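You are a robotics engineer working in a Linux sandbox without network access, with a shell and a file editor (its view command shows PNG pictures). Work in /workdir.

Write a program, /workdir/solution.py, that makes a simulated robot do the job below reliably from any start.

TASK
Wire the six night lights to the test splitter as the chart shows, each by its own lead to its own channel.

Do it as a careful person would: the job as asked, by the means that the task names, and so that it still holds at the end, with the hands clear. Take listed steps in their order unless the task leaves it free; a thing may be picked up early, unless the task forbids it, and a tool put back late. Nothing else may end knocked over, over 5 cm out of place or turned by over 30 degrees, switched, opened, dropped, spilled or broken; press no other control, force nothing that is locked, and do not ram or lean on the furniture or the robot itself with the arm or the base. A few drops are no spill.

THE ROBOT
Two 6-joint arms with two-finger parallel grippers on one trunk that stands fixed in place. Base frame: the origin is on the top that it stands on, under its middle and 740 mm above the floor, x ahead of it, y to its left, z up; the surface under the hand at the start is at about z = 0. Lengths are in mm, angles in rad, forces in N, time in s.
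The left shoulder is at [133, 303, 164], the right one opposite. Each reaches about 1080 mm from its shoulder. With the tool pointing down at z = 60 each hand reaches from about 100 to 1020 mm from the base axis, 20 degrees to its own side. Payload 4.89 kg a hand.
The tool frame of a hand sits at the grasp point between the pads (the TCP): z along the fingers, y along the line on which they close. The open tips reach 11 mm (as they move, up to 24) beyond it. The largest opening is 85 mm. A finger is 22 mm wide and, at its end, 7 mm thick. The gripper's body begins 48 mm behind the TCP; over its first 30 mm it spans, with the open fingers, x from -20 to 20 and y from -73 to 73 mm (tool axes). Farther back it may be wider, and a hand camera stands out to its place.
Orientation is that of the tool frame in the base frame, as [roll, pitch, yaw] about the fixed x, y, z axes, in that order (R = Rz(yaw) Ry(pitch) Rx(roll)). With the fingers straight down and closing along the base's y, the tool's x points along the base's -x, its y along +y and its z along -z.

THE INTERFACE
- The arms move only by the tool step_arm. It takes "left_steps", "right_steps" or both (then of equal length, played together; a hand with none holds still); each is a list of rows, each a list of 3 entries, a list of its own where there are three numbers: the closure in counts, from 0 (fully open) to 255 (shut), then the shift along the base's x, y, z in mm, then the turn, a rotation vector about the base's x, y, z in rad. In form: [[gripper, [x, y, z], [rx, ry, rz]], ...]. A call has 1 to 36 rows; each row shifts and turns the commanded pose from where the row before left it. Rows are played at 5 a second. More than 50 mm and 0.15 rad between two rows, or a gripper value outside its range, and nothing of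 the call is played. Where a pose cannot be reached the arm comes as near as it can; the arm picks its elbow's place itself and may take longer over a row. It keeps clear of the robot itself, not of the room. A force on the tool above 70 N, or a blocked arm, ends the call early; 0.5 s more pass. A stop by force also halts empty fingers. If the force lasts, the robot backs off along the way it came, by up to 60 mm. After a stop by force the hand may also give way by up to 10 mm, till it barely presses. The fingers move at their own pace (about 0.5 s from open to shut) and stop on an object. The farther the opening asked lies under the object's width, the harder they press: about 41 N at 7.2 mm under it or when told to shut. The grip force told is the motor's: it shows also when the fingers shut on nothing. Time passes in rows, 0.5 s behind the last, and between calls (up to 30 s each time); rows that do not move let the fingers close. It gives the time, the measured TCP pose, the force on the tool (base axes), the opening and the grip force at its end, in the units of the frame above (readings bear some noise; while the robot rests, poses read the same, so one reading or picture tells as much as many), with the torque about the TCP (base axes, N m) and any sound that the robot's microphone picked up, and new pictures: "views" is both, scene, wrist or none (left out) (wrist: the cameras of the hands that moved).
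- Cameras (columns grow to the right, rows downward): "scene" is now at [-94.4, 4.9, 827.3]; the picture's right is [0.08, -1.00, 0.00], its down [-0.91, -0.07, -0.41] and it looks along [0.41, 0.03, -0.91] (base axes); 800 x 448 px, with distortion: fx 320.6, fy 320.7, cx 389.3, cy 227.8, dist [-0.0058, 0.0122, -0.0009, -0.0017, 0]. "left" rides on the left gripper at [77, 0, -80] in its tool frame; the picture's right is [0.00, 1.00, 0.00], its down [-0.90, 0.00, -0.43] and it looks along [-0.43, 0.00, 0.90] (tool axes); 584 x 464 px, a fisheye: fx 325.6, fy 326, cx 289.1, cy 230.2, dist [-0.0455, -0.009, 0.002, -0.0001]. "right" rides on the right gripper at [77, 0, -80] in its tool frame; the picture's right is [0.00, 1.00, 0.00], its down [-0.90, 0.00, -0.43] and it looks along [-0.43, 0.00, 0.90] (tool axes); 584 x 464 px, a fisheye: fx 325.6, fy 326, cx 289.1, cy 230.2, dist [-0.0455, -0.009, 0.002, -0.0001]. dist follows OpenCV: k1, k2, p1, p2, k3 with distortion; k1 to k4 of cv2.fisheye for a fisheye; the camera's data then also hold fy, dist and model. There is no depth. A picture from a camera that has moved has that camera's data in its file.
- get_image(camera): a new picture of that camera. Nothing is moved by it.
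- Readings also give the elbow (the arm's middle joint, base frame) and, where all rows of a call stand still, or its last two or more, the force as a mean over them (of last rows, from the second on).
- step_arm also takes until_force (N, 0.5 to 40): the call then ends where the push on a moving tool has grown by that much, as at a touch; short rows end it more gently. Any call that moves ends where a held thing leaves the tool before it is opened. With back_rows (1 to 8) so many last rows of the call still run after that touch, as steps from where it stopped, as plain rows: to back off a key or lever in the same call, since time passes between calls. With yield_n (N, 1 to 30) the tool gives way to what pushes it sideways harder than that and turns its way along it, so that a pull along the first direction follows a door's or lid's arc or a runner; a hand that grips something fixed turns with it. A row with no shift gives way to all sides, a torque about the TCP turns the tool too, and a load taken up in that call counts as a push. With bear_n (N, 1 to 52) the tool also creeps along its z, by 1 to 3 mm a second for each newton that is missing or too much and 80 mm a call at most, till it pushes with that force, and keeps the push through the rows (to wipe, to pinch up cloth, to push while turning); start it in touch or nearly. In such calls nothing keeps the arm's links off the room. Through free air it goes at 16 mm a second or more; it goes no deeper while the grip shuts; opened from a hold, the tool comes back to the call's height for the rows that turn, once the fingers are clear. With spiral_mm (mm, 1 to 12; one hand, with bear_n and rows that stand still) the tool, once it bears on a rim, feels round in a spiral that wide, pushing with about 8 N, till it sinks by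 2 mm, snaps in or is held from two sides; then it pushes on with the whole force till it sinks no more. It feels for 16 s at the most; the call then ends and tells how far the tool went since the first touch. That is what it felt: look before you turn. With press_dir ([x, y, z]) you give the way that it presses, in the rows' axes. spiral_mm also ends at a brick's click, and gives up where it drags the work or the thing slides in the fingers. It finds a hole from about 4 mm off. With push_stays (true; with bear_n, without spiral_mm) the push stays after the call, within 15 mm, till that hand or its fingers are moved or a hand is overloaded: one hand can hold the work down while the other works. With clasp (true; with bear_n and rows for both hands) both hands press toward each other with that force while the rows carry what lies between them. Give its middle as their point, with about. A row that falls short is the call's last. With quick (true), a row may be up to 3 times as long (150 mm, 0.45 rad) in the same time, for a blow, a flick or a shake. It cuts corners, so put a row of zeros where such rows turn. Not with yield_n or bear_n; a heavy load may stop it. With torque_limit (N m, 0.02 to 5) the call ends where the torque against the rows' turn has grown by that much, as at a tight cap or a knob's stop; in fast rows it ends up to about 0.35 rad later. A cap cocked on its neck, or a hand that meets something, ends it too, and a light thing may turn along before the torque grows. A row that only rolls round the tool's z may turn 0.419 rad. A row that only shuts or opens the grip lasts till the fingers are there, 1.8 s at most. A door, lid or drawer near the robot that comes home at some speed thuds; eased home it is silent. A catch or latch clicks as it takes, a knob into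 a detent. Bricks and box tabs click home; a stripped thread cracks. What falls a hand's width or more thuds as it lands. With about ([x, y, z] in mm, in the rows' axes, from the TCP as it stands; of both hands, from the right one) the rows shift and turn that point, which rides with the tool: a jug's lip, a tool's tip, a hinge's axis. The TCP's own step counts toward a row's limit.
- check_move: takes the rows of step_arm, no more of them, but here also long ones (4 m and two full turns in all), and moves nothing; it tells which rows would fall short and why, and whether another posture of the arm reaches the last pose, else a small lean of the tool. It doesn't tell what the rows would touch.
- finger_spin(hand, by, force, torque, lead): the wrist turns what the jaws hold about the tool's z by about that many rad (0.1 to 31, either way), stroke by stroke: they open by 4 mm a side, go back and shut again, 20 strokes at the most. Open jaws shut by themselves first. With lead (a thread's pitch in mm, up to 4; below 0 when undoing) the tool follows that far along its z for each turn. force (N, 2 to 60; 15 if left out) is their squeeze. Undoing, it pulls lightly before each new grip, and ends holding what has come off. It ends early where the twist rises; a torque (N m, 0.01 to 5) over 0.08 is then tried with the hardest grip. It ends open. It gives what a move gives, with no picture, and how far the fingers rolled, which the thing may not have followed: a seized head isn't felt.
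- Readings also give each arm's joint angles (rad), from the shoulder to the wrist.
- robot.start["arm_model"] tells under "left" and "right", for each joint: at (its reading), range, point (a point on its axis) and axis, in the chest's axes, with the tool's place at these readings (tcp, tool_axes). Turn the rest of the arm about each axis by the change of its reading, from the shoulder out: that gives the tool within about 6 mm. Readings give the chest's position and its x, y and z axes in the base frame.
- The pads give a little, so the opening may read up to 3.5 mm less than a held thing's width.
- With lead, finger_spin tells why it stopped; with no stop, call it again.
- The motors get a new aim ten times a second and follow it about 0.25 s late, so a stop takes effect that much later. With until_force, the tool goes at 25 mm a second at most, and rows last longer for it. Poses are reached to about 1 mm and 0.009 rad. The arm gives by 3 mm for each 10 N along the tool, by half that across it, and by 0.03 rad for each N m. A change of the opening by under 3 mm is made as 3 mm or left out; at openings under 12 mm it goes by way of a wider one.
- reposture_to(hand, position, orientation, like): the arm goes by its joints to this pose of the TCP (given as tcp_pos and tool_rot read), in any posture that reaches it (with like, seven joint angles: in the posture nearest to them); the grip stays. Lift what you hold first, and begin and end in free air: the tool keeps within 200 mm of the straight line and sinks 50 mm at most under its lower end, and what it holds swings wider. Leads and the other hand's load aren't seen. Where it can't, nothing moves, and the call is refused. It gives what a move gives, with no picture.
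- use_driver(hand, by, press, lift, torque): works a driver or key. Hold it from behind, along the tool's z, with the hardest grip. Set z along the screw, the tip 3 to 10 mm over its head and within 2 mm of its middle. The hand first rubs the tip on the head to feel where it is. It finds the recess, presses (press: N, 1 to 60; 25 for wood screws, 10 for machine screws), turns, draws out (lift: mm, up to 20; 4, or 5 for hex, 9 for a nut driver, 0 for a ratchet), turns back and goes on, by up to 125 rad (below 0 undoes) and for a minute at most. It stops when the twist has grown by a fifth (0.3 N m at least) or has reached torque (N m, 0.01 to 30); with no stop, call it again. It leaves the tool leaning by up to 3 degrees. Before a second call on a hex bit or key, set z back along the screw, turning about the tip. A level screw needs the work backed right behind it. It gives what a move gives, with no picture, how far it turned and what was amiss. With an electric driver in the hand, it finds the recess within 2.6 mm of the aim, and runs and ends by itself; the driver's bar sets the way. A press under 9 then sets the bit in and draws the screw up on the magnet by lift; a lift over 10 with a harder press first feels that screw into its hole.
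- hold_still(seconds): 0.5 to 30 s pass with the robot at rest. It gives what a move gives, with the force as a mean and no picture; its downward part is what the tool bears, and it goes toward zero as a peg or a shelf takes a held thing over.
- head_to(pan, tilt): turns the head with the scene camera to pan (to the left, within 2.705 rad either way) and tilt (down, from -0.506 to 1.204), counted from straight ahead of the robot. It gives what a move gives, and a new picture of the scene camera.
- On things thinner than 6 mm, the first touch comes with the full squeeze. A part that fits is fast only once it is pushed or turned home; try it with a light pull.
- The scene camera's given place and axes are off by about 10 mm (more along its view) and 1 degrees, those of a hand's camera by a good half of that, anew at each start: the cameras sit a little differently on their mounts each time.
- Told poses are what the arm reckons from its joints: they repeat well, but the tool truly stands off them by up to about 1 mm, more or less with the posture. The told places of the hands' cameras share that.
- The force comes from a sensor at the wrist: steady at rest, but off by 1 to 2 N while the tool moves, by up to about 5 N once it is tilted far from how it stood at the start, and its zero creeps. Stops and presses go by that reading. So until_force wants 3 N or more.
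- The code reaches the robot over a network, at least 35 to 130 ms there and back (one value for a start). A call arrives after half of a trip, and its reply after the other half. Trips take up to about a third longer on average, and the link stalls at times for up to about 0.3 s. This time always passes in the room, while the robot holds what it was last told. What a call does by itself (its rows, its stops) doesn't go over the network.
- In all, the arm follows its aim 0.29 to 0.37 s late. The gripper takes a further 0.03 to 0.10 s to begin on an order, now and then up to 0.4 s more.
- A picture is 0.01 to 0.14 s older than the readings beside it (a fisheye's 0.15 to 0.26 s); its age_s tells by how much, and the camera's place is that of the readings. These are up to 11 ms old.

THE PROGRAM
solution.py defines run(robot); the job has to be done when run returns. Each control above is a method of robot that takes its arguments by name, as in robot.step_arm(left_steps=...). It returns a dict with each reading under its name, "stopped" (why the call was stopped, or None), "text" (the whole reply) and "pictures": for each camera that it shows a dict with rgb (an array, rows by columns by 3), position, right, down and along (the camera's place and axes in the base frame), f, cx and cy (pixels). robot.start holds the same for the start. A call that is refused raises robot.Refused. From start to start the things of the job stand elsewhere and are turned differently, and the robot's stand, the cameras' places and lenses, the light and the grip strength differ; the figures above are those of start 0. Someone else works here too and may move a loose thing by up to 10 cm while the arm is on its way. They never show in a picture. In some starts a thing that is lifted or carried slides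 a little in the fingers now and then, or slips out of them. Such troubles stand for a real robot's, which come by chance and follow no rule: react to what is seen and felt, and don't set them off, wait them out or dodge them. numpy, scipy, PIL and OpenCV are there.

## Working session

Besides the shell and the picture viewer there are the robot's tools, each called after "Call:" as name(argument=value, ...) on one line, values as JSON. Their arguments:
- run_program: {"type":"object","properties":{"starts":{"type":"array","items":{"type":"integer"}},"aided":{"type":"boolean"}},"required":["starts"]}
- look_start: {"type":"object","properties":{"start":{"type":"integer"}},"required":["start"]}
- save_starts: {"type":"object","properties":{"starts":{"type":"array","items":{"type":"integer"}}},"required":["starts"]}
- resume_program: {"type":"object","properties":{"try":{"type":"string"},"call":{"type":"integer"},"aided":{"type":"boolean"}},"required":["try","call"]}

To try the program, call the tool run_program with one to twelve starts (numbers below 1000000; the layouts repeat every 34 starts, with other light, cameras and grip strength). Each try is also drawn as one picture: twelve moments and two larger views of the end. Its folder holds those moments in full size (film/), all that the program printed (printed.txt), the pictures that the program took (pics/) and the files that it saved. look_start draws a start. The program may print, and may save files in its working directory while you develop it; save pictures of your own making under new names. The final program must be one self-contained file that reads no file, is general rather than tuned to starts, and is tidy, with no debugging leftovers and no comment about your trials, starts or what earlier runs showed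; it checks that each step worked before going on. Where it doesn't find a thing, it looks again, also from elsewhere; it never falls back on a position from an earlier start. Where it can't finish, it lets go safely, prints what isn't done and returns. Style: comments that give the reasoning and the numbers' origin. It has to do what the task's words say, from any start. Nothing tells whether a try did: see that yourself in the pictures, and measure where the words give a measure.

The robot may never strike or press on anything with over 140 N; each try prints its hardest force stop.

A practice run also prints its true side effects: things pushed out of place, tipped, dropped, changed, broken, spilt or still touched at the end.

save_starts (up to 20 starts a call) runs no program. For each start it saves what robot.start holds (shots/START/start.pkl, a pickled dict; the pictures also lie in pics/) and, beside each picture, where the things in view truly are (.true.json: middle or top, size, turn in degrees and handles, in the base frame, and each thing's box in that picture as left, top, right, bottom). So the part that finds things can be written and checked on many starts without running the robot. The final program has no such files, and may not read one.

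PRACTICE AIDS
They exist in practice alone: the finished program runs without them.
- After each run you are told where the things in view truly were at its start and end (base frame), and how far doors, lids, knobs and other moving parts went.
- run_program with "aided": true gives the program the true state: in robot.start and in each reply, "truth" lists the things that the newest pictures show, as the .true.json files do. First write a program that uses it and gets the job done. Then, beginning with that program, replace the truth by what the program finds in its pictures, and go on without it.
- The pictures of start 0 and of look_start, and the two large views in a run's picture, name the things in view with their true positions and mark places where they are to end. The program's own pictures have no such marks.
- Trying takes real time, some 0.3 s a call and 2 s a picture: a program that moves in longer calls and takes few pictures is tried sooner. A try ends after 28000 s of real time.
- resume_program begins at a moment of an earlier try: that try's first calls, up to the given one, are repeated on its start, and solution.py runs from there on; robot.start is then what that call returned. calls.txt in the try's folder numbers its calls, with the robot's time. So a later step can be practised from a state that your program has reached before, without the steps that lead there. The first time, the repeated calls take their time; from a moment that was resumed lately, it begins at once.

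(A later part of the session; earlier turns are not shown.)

View /workdir/v/m1.png

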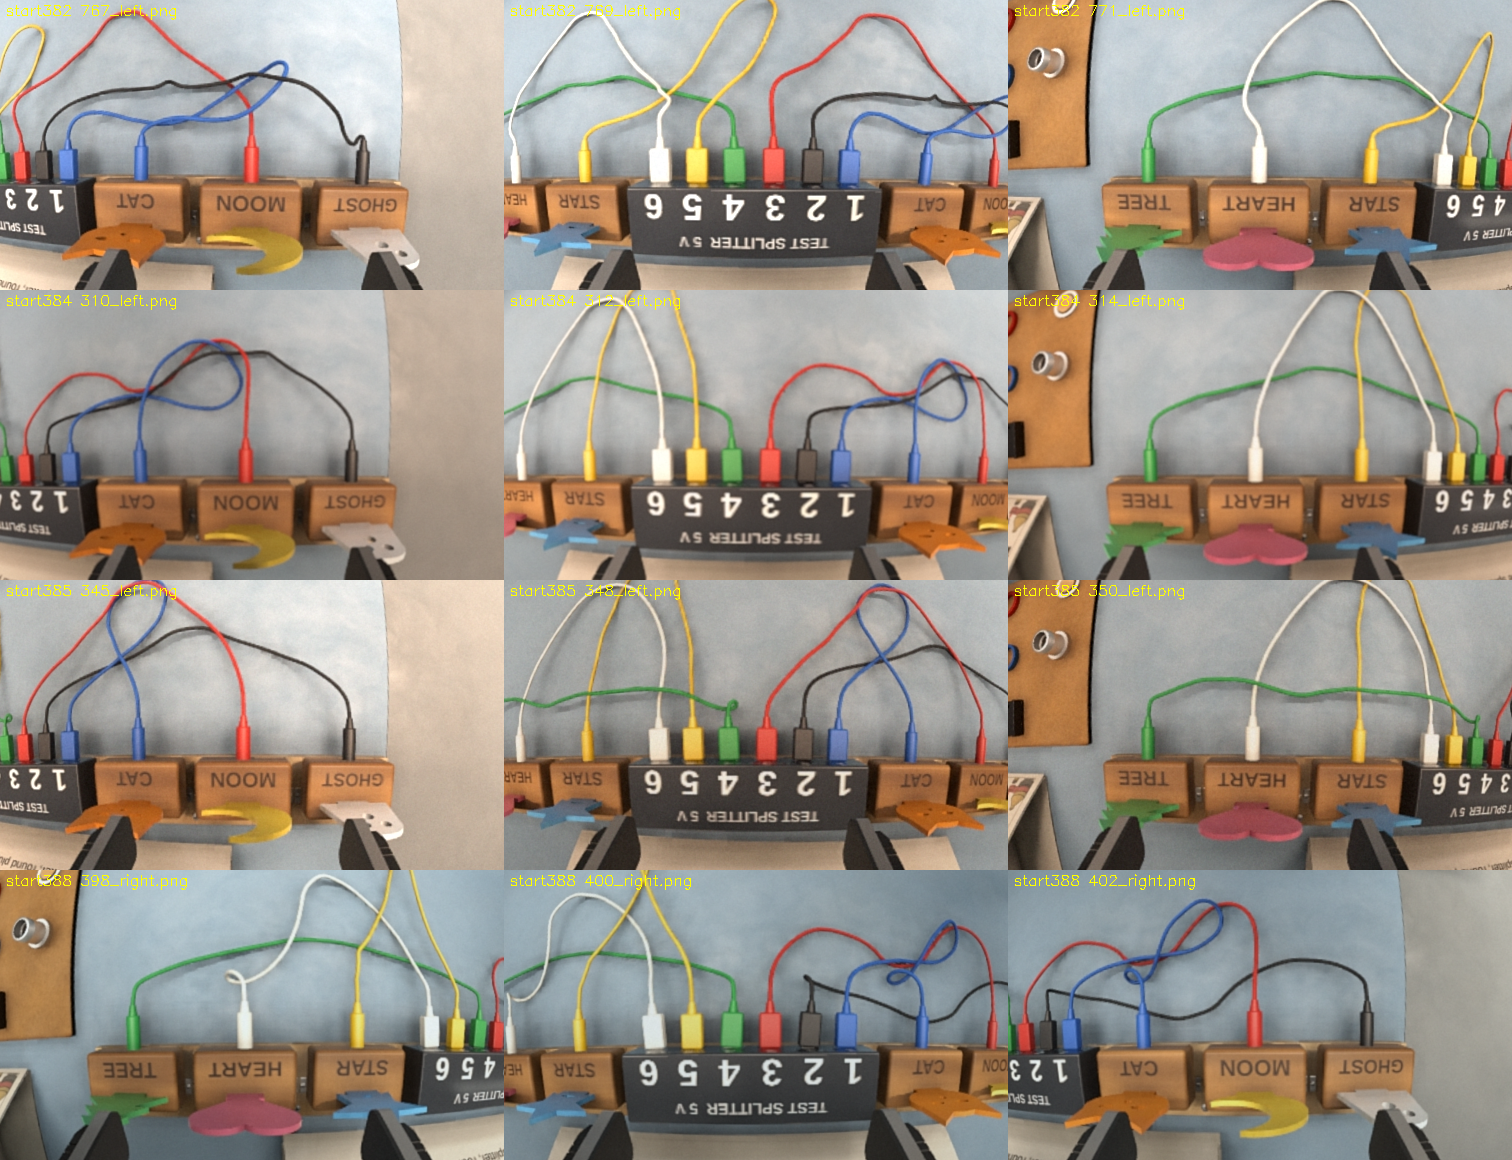

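View /workdir/v/m2.png

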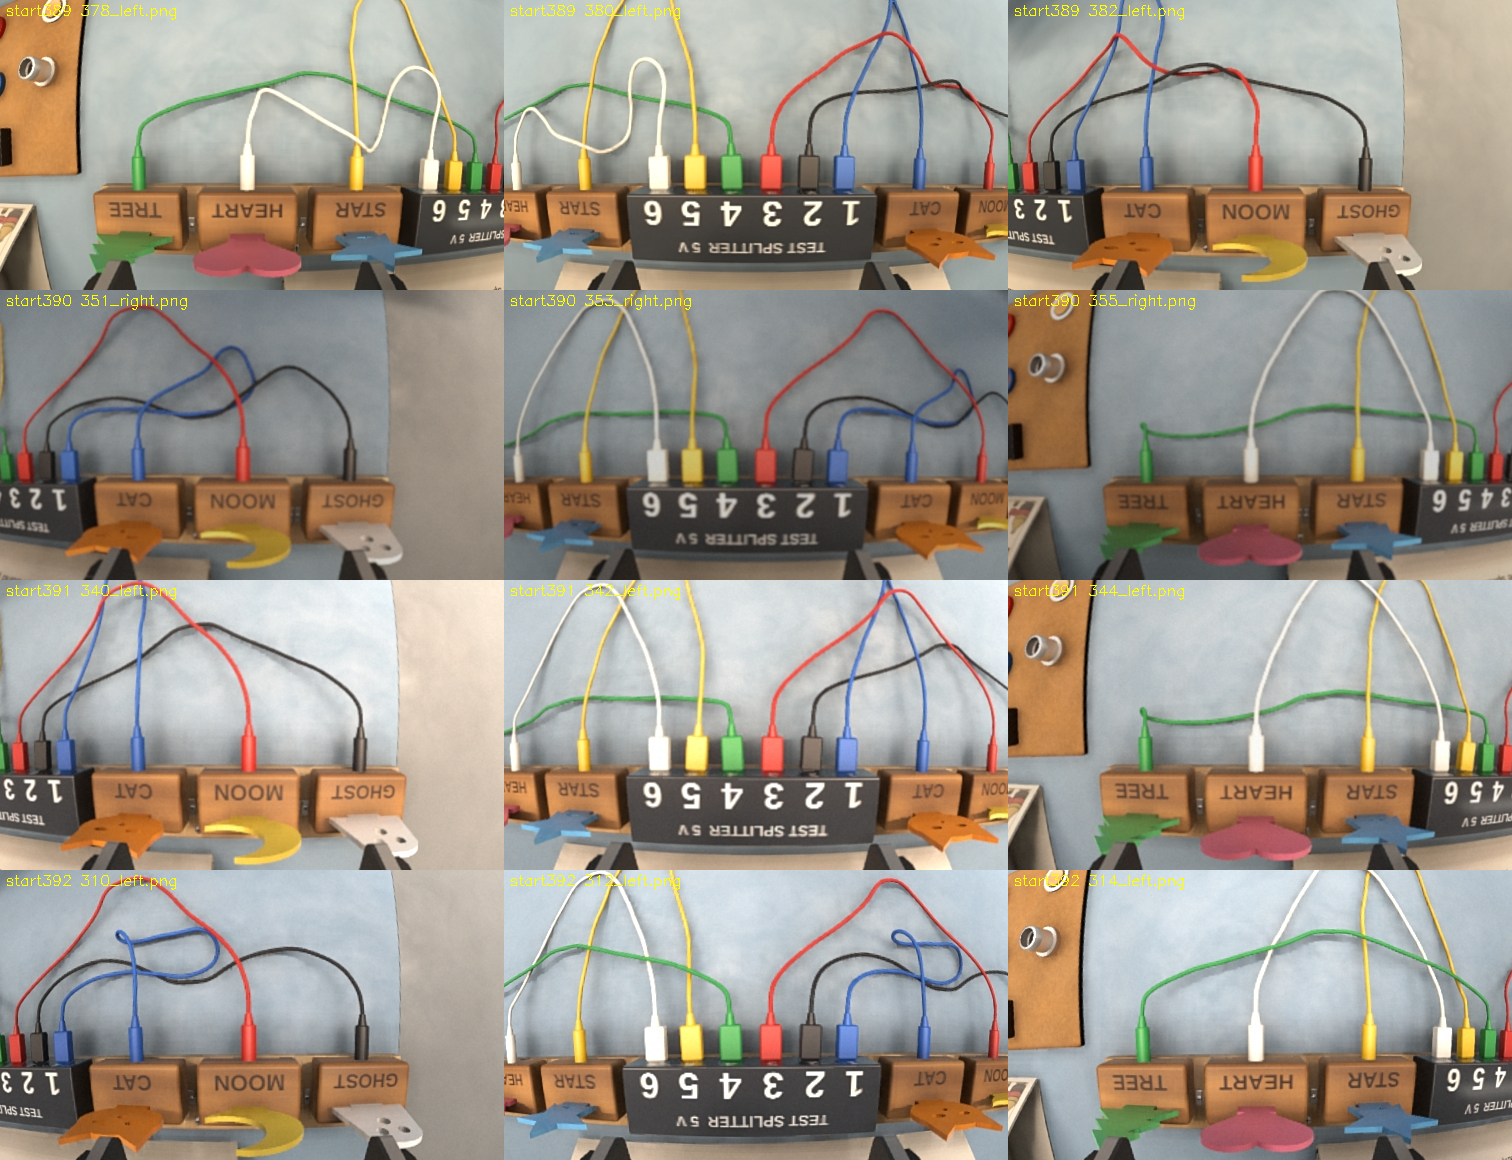

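View /workdir/v/m3.png

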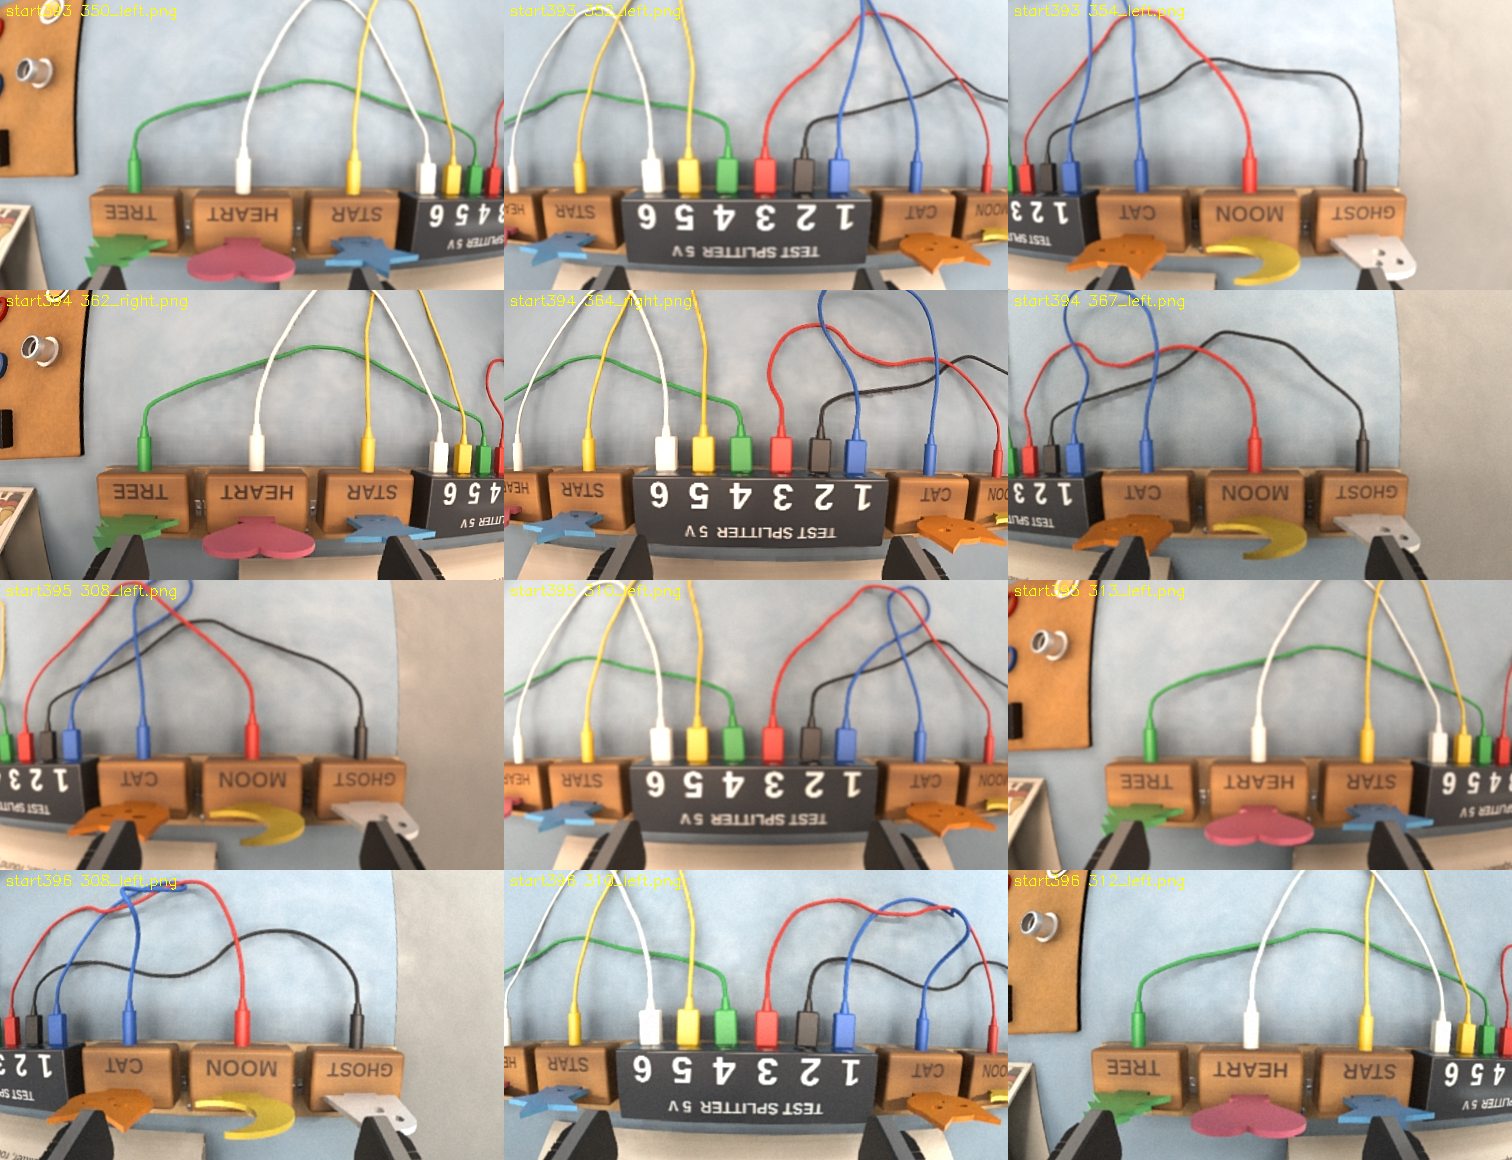

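```bash
cd /workdir; sed -n 1,420p solution.py
```

```text
"""Wire six night lights to the test splitter as the chart shows.

The head camera finds the rail with the splitter and reads the chart.  Then, lead by lead, a hand
takes one plug, lifts the lead clear of the heap, lays it out again so that the other plug lands
in the open, and pushes the held plug in till it snaps.  The other plug follows.  Where no plug
can go straight to its socket, the lead is first moved by a plug or by its cord.  At the end all
twelve sockets are looked at once more.

Lengths are in mm, forces in N and angles in rad, in the base frame unless said otherwise.
The sizes of the rail, the plugs and the fingers were measured in hand-camera pictures.
"""
import collections
import copy
import functools
import itertools

import cv2
import numpy as np
from scipy import ndimage
from scipy.optimize import least_squares, linear_sum_assignment
from scipy.spatial.transform import Rotation

# The rail, in its own frame: u runs to the left from the splitter's middle and d from the
# sockets' common front face toward the robot.
PORT_U = 31.0 * (2.5 - np.arange(6))             # channels 1 to 6
LIGHT_U = np.array([338.0, 245.0, 152.0, -152.0, -245.0, -338.0])
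SOCKET_U, SOCKET_Z = np.concatenate([PORT_U, LIGHT_U]), 33.0
RAIL_HALF, RAIL_TOP = 382.0, 57.0                # the splitter is the rail's highest block
OTHER_WORK_U = -RAIL_HALF - 10                   # someone else's things stand to the right of this
FIGURE_D, FIGURE_TOP = -36.0, 130.0              # the lights' flat figures stand behind the face

# A plug, along its axis from the middle of its body.
BODY_HALF, TIP_END, SLEEVE_END = 13.5, 22.5, -23.5
PLUG_WIDTH = {"flat": 17.0, "round": 12.0}
PLUG_HEIGHT = {"flat": 11.0, "round": 12.0}
SLEEVE_WIDTH, CORD_RADIUS, CORD_LENGTH = 8.0, 2.0, 385.0

# The fingers.  Nearly shut, their tips reach farthest beyond the TCP.
FINGER_HALF, FINGER_THICK, FINGER_REACH, FULL_OPENING = 11.0, 7.0, 23.7, 85.0
EMPTY, MORE_THAN_CORD = 0.9, 5.0                 # they read 0 on nothing, 1 to 3 mm on a cord, 6 on a sleeve

UP = np.array([0.0, 0.0, 1.0])


def heading(yaw):
    return np.array([np.cos(yaw), np.sin(yaw), 0.0])


def beside(yaw):
    return np.array([-np.sin(yaw), np.cos(yaw), 0.0])


def wrap(angle):
    return (angle + np.pi) % (2 * np.pi) - np.pi


def norm(vectors):
    return np.linalg.norm(vectors, axis=-1)


def ramp(values, low, high):
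    return np.clip((values - low) / (high - low), 0, 1)


def sample(image, pixels):
    """Bilinear values of a float image at an array of (column, row) pairs."""
    pixels = np.asarray(pixels, np.float32)
    flat = pixels.reshape(-1, 2)
    grid = np.resize(flat, (len(flat) // 1024 + 1, 1024, 2))     # remap wants sides under 32767
    values = cv2.remap(image, grid[..., 0], grid[..., 1], cv2.INTER_LINEAR)
    return values.reshape(-1, *image.shape[2:])[:len(flat)].reshape(pixels.shape[:-1] + image.shape[2:])


class View:
    """A picture with its camera; mount is the correction (shift, turn) in the camera's axes."""

    def __init__(self, picture, mount=np.zeros(6)):
        self.picture = picture
        self.rgb = np.asarray(picture["rgb"], np.float32)
        told = np.column_stack([picture[key] for key in ("right", "down", "along")])
        self.position = np.asarray(picture["position"], float) + told @ mount[:3]
        self.axes = told @ Rotation.from_rotvec(mount[3:]).as_matrix()
        self.focus = np.array([picture["f"], picture.get("fy", picture["f"])])
        self.centre = np.array([picture["cx"], picture["cy"]])
        self.dist = np.asarray(picture.get("dist", np.zeros(5)), float)
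        self.fisheye = picture.get("model") == "fisheye"

    def project(self, points):
        x, y, z = np.moveaxis((np.asarray(points, float) - self.position) @ self.axes, -1, 0)
        k = self.dist
        if self.fisheye:
            radius = np.maximum(np.hypot(x, y), 1e-9)
            angle = np.minimum(np.arctan2(radius, z), 1.5)       # the lens formula folds back beyond
            square = angle * angle
            scale = angle * (1 + square * (k[0] + square * (k[1] + square * (k[2] + square * k[3])))) / radius
            x, y = x * scale, y * scale
        else:
            x, y = x / np.maximum(z, 1.0), y / np.maximum(z, 1.0)
            square = x * x + y * y
            scale = 1 + square * (k[0] + square * (k[1] + square * k[4]))
            x, y = (x * scale + 2 * k[2] * x * y + k[3] * (square + 2 * x * x),
                    y * scale + 2 * k[3] * x * y + k[2] * (square + 2 * y * y))
        return np.stack([x, y], -1) * self.focus + self.centre

    def colours(self, points):
        return sample(self.rgb, self.project(points))

    def slide_to_height(self, points, z):
        """Where the lines of sight through these points reach the height z."""
        rays = np.asarray(points, float) - self.position
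        return self.position + rays * ((z - self.position[2]) / rays[..., 2:])


class Rail:
    """The rail's place: the middle of the splitter's front foot, and the way into the sockets."""

    def __init__(self, x, y, yaw):
        self.origin, self.yaw, self.sightings = np.array([x, y, 0.0]), yaw, {}

    def point(self, u, d, z):
        u, d, z = (np.asarray(value, float)[..., None] for value in (u, d, z))
        return self.origin + u * beside(self.yaw) - d * heading(self.yaw) + z * UP

    def local(self, points):
        offset = np.asarray(points, float) - self.origin
        return offset @ beside(self.yaw), -offset @ heading(self.yaw)

    def moved(self, u, d, turn=0.0):
        return Rail(*self.point(u, d, 0)[:2], self.yaw + turn)

    def settle(self, sightings):
        """Fit the rail to all sockets seen so far; new ones come as {socket: (place, its likely error)}."""
        self.sightings.update(sightings)
        places, errors = map(np.array, zip(*self.sightings.values()))
        along = SOCKET_U[list(self.sightings)]
        *self.origin[:2], self.yaw = least_squares(
            lambda trial: ((Rail(*trial).point(along, 0, SOCKET_Z) - places) / errors[:, None]).ravel(),
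            [*self.origin[:2], self.yaw], loss="soft_l1").x


def find_rail(view):
    """The rail in a head picture, to within 50 mm: a dark block with three wooden ones a side."""
    step = 3.0
    u, d = np.meshgrid(np.arange(-1100, 1100, step), np.arange(-350, 250, step))
    block_u, block_d = np.meshgrid(np.arange(-420, 421, step), np.arange(-57, 58, step))
    on_top = (block_d < 12) & (block_d > -30)     # tops and front faces, short of the figures
    lights = on_top & (np.abs(block_u[..., None] - LIGHT_U).min(-1) < 36)
    splitter = (block_d < 15) & (block_d > -52) & (np.abs(block_u) < 95)
    around = ((block_d > 38) | (np.abs(block_u) > 395) & on_top
              | (block_d < -48) & (np.abs(block_u) > 250))
    best = (-np.inf, None)
    for yaw in np.radians(np.arange(-20, 20.1, 1.0)):
        frame = Rail(400.0, 200.0, yaw)
        rgb = view.colours(frame.point(u, d, RAIL_TOP - 4)) + 4
        bright = rgb.sum(-1)
        warmth = np.log(rgb[..., 0] / rgb[..., 2])
        wood = np.clip((warmth - 0.35) / 0.3, 0, 1) * (rgb[..., 0] > 1.15 * rgb[..., 1])
        dark = np.clip(2.0 - 2.5 * bright / np.percentile(bright, 75), 0, 1) * (1 - wood) * (bright > 13)
        score = sum(cv2.matchTemplate(image.astype(np.float32), weights.astype(np.float32), cv2.TM_CCORR)
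                    for image, weights in ((wood, lights / lights.sum() - around / around.sum()
                                            - 0.5 * splitter / splitter.sum()),
                                           (dark, 0.5 * splitter / splitter.sum() - 0.3 * around / around.sum())))
        row, column = np.unravel_index(score.argmax(), score.shape)
        if score.max() > best[0]:
            x, y, _ = frame.point(u[0, column] - block_u[0, 0], d[row, 0] - block_d[0, 0], 0)
            best = (score.max(), Rail(x, y, yaw))
    return best[1]


# The four edges of an open finger's pad that the hand camera sees against the room (tool frame).
PAD_EDGES = np.array([[[11.0, 48.95, 2.0], [11.0, 48.95, 7.0]], [[9.5, 48.2, 10.2], [9.5, 44.0, 10.15]],
                      [[6.5, 42.65, 11.85], [-6.5, 42.65, 11.85]], [[-10.7, 42.45, 6.0], [-10.7, 42.4, -23.0]]])
PAD_MIDDLE = np.array([0.0, 46.0, -5.0])
MOUNT_SPREAD = np.array([3.3, 3.3, 6.6, 0.007, 0.007, 0.007])   # of a hand camera about its told place


def outline_steps(grey, pixels, normals, reach):
    """How far along each normal the picture brightens fastest, and how fast."""
    steps = np.arange(-reach, reach + 0.01, 0.25)
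    profile = sample(grey, pixels[:, None] + steps[:, None] * normals[:, None])
    slope = ndimage.gaussian_filter1d(profile, 3.0, axis=1, order=1, mode="nearest")
    peak = np.maximum(slope - 0.6 * slope.max(1, keepdims=True), 0) + 1e-9
    return peak @ steps / peak.sum(1), slope.max(1)


def find_mount(pictures, point, axes):
    """The hand camera's true seat, from where it sees its own open fingers.

    The fingers stay put in all of an arm's pictures, so each pixel's brightest value gives
    them a light ground.  point and axes are the tool's pose in the last picture.
    """
    grey = np.max([np.asarray(picture["rgb"], np.float32).mean(-1) for picture in pictures], axis=0)
    edges = [np.linspace(*edge, int(norm(edge[1] - edge[0])) + 4) for edge in PAD_EDGES]
    local = np.concatenate([np.stack([line, line + (line[1] - line[0]) / 10, 0 * line + PAD_MIDDLE], 1)
                            for line in edges])
    outline = point + axes.apply(np.concatenate([local, local * [1, -1, 1]]).reshape(-1, 3)).reshape(-1, 3, 3)

    def seen(mount):
        pixels, ahead, middle = np.moveaxis(View(pictures[-1], mount).project(outline), 1, 0)
        normals = (ahead - pixels)[:, ::-1] * [1, -1] / norm(ahead - pixels)[:, None]
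        return pixels, normals * np.sign(np.sum(normals * (pixels - middle), 1))[:, None]

    soft = np.sqrt(cv2.GaussianBlur(grey, (0, 0), 1.2))
    shifts = np.mgrid[-50:51:1.5, -50:51:1.5].reshape(2, -1).T
    guesses = []
    for along in np.arange(-21.0, 21.1, 1.5):
        pixels, normals = seen(np.array([0, 0, along, 0, 0, 0]))
        moved = pixels + shifts[:, None]
        contrast = np.minimum(sample(soft, moved + 2 * normals) - sample(soft, moved - 2 * normals), 3).mean(1)
        guesses.append((contrast.max(), along, pixels + shifts[contrast.argmax()], normals))
    _, along, pixels, normals = max(guesses, key=lambda guess: guess[0])
    mount = np.array([0, 0, along, 0, 0, 0])
    for reach in (5.0, 3.0, 2.5):
        steps, strength = outline_steps(grey, pixels, normals, reach)
        found, weights = pixels + steps[:, None] * normals, np.clip(strength / 2, 0, 1)

        def misses(trial):
            return weights * np.sum((seen(trial)[0] - found) * normals, 1)

        # Neighbouring edge points err together, so each counts as good to only half a pixel.
        mount = least_squares(lambda trial: np.concatenate([np.arctan(2 * misses(trial)), trial / MOUNT_SPREAD]),
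                              mount, x_scale=MOUNT_SPREAD).x
        pixels, normals = seen(mount)
    return mount, np.mean((weights > 0.5) & (np.abs(misses(mount)) < 0.7))


FACE_STEP = 0.4           # mm a pixel when the rail's face is unrolled


def socket_pattern(flat):
    """A socket as seen from the front: a dark hole, a thin light rim, and the face around."""
    u, z = np.meshgrid(np.arange(-22, 23) if flat else np.arange(-13, 14), np.arange(-13, 14))
    u, z = np.abs(u) * FACE_STEP, np.abs(z) * FACE_STEP
    outside = np.maximum(u - 7.0, z - 3.0) if flat else np.hypot(u, z) - 3.0
    rim, hole = np.exp(-(outside / 0.7) ** 2), np.clip(-outside / 0.8, 0, 1)
    return (rim - 0.3 * hole if flat else 0.4 * rim - hole).astype(np.float32)


def face_match(view, rail, u, z, flat):
    """How much each place of the face, on the grid u by z, looks like a socket's middle."""
    pattern = socket_pattern(flat)
    u, z = (line[0] + FACE_STEP * (np.arange(len(line) + size - 1) - size // 2)
            for line, size in ((u, pattern.shape[1]), (z, pattern.shape[0])))
    grey = view.colours(rail.point(u[None], 0, z[:, None])).mean(-1)
    return cv2.matchTemplate(grey, pattern, cv2.TM_CCOEFF_NORMED)


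def find_socket(view, rail, socket, reach):
    """A socket's middle, if it shows within reach of where the rail has it."""
    steps = np.arange(-reach, reach, FACE_STEP)
    match = face_match(view, rail, SOCKET_U[socket] + steps, SOCKET_Z + steps, socket < 6)
    if match.max() < 0.6:
        return None
    up, side = FACE_STEP * np.array(ndimage.center_of_mass(np.maximum(match - 0.85 * match.max(), 0))) - reach
    # A socket matches by about 0.8, a held plug's tip by up to 0.65: the farther off, the surer it must be.
    if match.max() < min(0.55 + 0.04 * np.hypot(up, side), 0.72):
        return None
    return view.slide_to_height(rail.point(SOCKET_U[socket] + side, 0, SOCKET_Z + up), SOCKET_Z)


def fit_rail(view, rough):
    """The rail to under 1 mm, from all the sockets in a hand picture; None if too few show.

    The ports alone would fit one place along as well, so a light's socket has to be among them.
    """
    u, z = np.arange(-420, 420, FACE_STEP), np.arange(SOCKET_Z - 24, SOCKET_Z + 24, FACE_STEP)
    trials = np.mgrid[-40:40:1.0, -5:5:1.0, -0.08:0.08:0.004].reshape(3, -1, 1)
    best = (-np.inf, None)
    for depth in np.arange(-50, 51, 10):
        plane = rough.moved(0, depth)
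        eye_u, eye_d = plane.local(view.position)
        socket_d = trials[1] + trials[2] * SOCKET_U
        stretch = eye_d / (eye_d - socket_d)      # along the line of sight, onto the unrolled plane
        pixels = np.stack([eye_u + stretch * (trials[0] + SOCKET_U - eye_u) - u[0],
                           view.position[2] + stretch * (SOCKET_Z - view.position[2]) - z[0]], -1) / FACE_STEP
        score = sum(np.maximum(sample(face_match(view, plane, u, z, flat), pixels[:, part]) - 0.3, 0).sum(1)
                    for flat, part in ((True, slice(6)), (False, slice(6, 12))))
        if score.max() > best[0]:
            best = (score.max(), plane.moved(*trials[:, score.argmax(), 0]))
    rail = best[1]
    for reach in (3.0, 2.0):
        found = {socket: point for socket in range(12)
                 if (point := find_socket(view, rail, socket, reach)) is not None}
        if len(found) < 5 or max(found) < 6:
            return None
        # Far sockets are smaller in the picture and also seen more aslant.
        rail.settle({socket: (point, 0.3 * (norm(point - view.position) / 150) ** 2)
                     for socket, point in found.items()})
    return rail


CHART_D, CHART_LEAN = -90.0, np.radians(30)      # the chart's foot behind the rail's face, and its slope
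# Its six cells (u, up the sheet): channels 1 to 3 down the left, 4 to 6 down the right.
CHART_CELLS = np.array([[u, w] for u in (137.0, -70.0) for w in (224.5, 160.0, 95.5)])
SWATCH_SIZE, ICON_SIZE, ICON_OFFSET = np.array([50, 6]), np.array([32, 32]), np.array([-55.5, 8.0])
# The printed swatches against the paper: log of brightness, of red / green and of blue / green.
SWATCHES = {"red": (-0.9, 1.0, 0.0), "yellow": (-0.4, 0.15, -1.0), "green": (-0.9, -0.7, -0.55),
            "blue": (-0.8, -0.45, 0.6), "black": (-1.5, 0.0, 0.05), "white": (0.0, 0.0, 0.05)}


def log_colour(rgb):
    """Log of brightness, of red / green and of blue / green; light and shade move only the first."""
    logs = np.log(rgb + 6)
    return np.stack([logs.mean(-1), logs[..., 0] - logs[..., 1], logs[..., 2] - logs[..., 1]], -1)


def read_chart(view, rail):
    """{lead's colour: (channel's socket, light's socket)} from a head picture, or None.

    A swatch names the lead.  An icon has the colour of the figure on its light.
    """
    u, w = np.meshgrid(np.arange(-280.0, 280.0), np.arange(20.0, 340.0))
    sheet = log_colour(view.colours(rail.point(u, CHART_D - w * np.sin(CHART_LEAN), w * np.cos(CHART_LEAN))))
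    middle = sheet[60:260, 130:430].reshape(-1, 3)
    paper = np.median(middle[middle[:, 0] >= np.median(middle[:, 0])], axis=0)
    sheet -= paper
    swatches, icons = (cv2.blur(sheet, tuple(size)) for size in (SWATCH_SIZE, ICON_SIZE))
    places = CHART_CELLS - [u[0, 0], w[0, 0]] + np.mgrid[-70:71, -40:41].reshape(2, -1).T[:, None]
    ink = norm(sample(swatches, places)).sum(1) + norm(sample(icons, places + ICON_OFFSET)[..., 1:]).sum(1)
    places = places[ink.argmax()]
    unlike = norm(sample(swatches, places)[:, None] - np.array(list(SWATCHES.values())))
    channels, leads = linear_sum_assignment(unlike)

    tints = sample(icons, places + ICON_OFFSET)[:, 1:]
    grid_u, grid_z = np.mgrid[-25:26, 65:115].reshape(2, -1)
    figures = (log_colour(view.colours(rail.point(LIGHT_U[:, None] + grid_u, FIGURE_D, grid_z))) - paper)[..., 1:]
    # The share of a figure's box in an icon's hue.  The white icon has none and takes the light that is left.
    # In a bright picture the paper clips and the icons' hues shift by up to 30 degrees.
    along = np.einsum("lpc,ic->ilp", figures, tints / (norm(tints)[:, None] + 1e-6))
    alike = np.mean((along > 0.4) * ramp(along / (norm(figures) + 1e-6), 0.8, 1.0) ** 2, axis=-1)
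    alike[norm(tints).argmin()] = 0
    lights = linear_sum_assignment(-alike)[1]
    if unlike[channels, leads].max() > 0.9 or np.sort(alike[channels, lights])[1] < 0.1:
        return None
    return {list(SWATCHES)[lead]: (int(channel), 6 + int(light))
            for channel, lead, light in zip(channels, leads, lights)}


MAT_U, MAT_D = np.arange(-450.0, 530.0), np.arange(0.0, 440.0)    # all that a lead can be pushed to
PLUG_Z = 6.0              # the axis of a plug that lies on the table
# What a lead adds to the mat's log(red / green) and log(blue / green); shadows change neither.
TINTS = {"red": (0.75, -0.12), "yellow": (0.22, -0.8), "green": (-0.45, -0.45), "blue": (-0.27, 0.35)}


def cells(rail, points):
    """Points as (column, row) of the unrolled mat."""
    u, d = rail.local(points)
    return np.stack([u - MAT_U[0], d - MAT_D[0]], -1)


def paint(canvas, corners):
    """Fill the convex hull of some (column, row) points, to a sixteenth of a pixel."""
    hull = cv2.convexHull(np.round(np.asarray(corners) * 16).astype(np.int32))
    return cv2.fillConvexPoly(canvas, hull, 1, cv2.LINE_8, 4)


def prism(centre, yaw, back, front, width, height, rounded):
    """The corners of a level box or cylinder that runs from back to front along yaw."""
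    angles = np.arange(12) * np.pi / 6
    ring = np.stack([np.cos(angles), np.sin(angles)], 1) if rounded else np.array([[1, 1], [1, -1], [-1, -1], [-1, 1]])
    ring = ring[:, :1] * beside(yaw) * width / 2 + ring[:, 1:] * UP * height / 2
    return centre + np.concatenate([ring + back * heading(yaw), ring + front * heading(yaw)])


def plug_parts(kind, centre, yaw):
    """Body, sleeve with the cord's first 5 mm, and metal tip."""
    rounded = kind == "round"
    return (prism(centre, yaw, -BODY_HALF, BODY_HALF, PLUG_WIDTH[kind], PLUG_HEIGHT[kind], rounded),
            np.concatenate([prism(centre, yaw, -BODY_HALF, -BODY_HALF, SLEEVE_WIDTH, SLEEVE_WIDTH, True),
                            prism(centre, yaw, SLEEVE_END - 5, SLEEVE_END, 4, 4, True)]),
            prism(centre, yaw, BODY_HALF, TIP_END, *((5.5, 5.5) if rounded else (13, 5)), rounded))


def between_rims(share):
    """Glare pales a flat plug's top, which is 15 mm wide inside its rims."""
    return cv2.morphologyEx(share, cv2.MORPH_CLOSE, cv2.getStructuringElement(cv2.MORPH_ELLIPSE, (17, 17)))


def sharp_edged(share, light):
    """Less the parts that fade out softly, as light between two shadows does.  A lead's edge is 4 % a mm or more."""
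    parts, _ = ndimage.label(share > 0.3, np.ones((3, 3)))
    rim = (parts > 0) & ~ndimage.binary_erosion(parts)
    votes = np.sign(ndimage.gaussian_gradient_magnitude(light, 1.0) - 0.03) * rim
    return share * (np.bincount(parts.ravel(), votes.ravel()) >= 0)[parts]


class Plug:
    """score tells how well its outline fits; flatness, how much better as a flat plug than as a round one."""

    def __init__(self, kind, centre, yaw, score=1.0):
        self.kind, self.centre, self.yaw, self.score, self.flatness = kind, centre, yaw, score, 0.0

    def lies_like(self, other):
        return norm(self.centre - other.centre) < 8 and abs(wrap(self.yaw - other.yaw)) < 0.3


class Mat:
    """The table before the rail as one hand picture shows it, unrolled at 1 mm a pixel.

    shares[colour] tells how much of each pixel is that lead.  What the picture doesn't show is
    taken from an earlier mat, if one is given.
    """

    def __init__(self, view, rail, finger_tips, earlier=None):
        self.view, self.rail = view, rail
        points = rail.point(MAT_U[None], MAT_D[:, None], PLUG_Z)
        pixels = view.project(points)
        tips = view.project(finger_tips)
        between = np.abs(pixels[..., 0] - tips[:, 0].mean()) < 0.36 * np.ptp(tips[:, 0])
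        self.seen = ((pixels > 2).all(-1) & (pixels[..., 0] < view.rgb.shape[1] - 3)
                     & (norm(pixels - view.centre) < 0.94 * view.focus[0])       # the fisheye's bright circle
                     & (pixels[..., 1] < tips[:, 1].min() - 5 + 90 * between)
                     & (norm(points - view.position) < 1.9 * view.position[2])   # steeper than 32 degrees
                     & (MAT_D[:, None] > 5))
        planes = log_colour(sample(view.rgb, pixels))
        coarse, known = planes[::4, ::4], self.seen[::4, ::4, None].astype(np.float32)
        blur = functools.partial(ndimage.gaussian_filter, sigma=(6, 6, 0))
        filler = blur(coarse * known) / (blur(known) + 1e-9)
        # Over 52 mm, three plugs' widths, the median is the bare mat with its shadows.
        bare = cv2.resize(ndimage.median_filter(np.where(known, coarse, filler), (13, 13, 1)), self.seen.shape[::-1])
```

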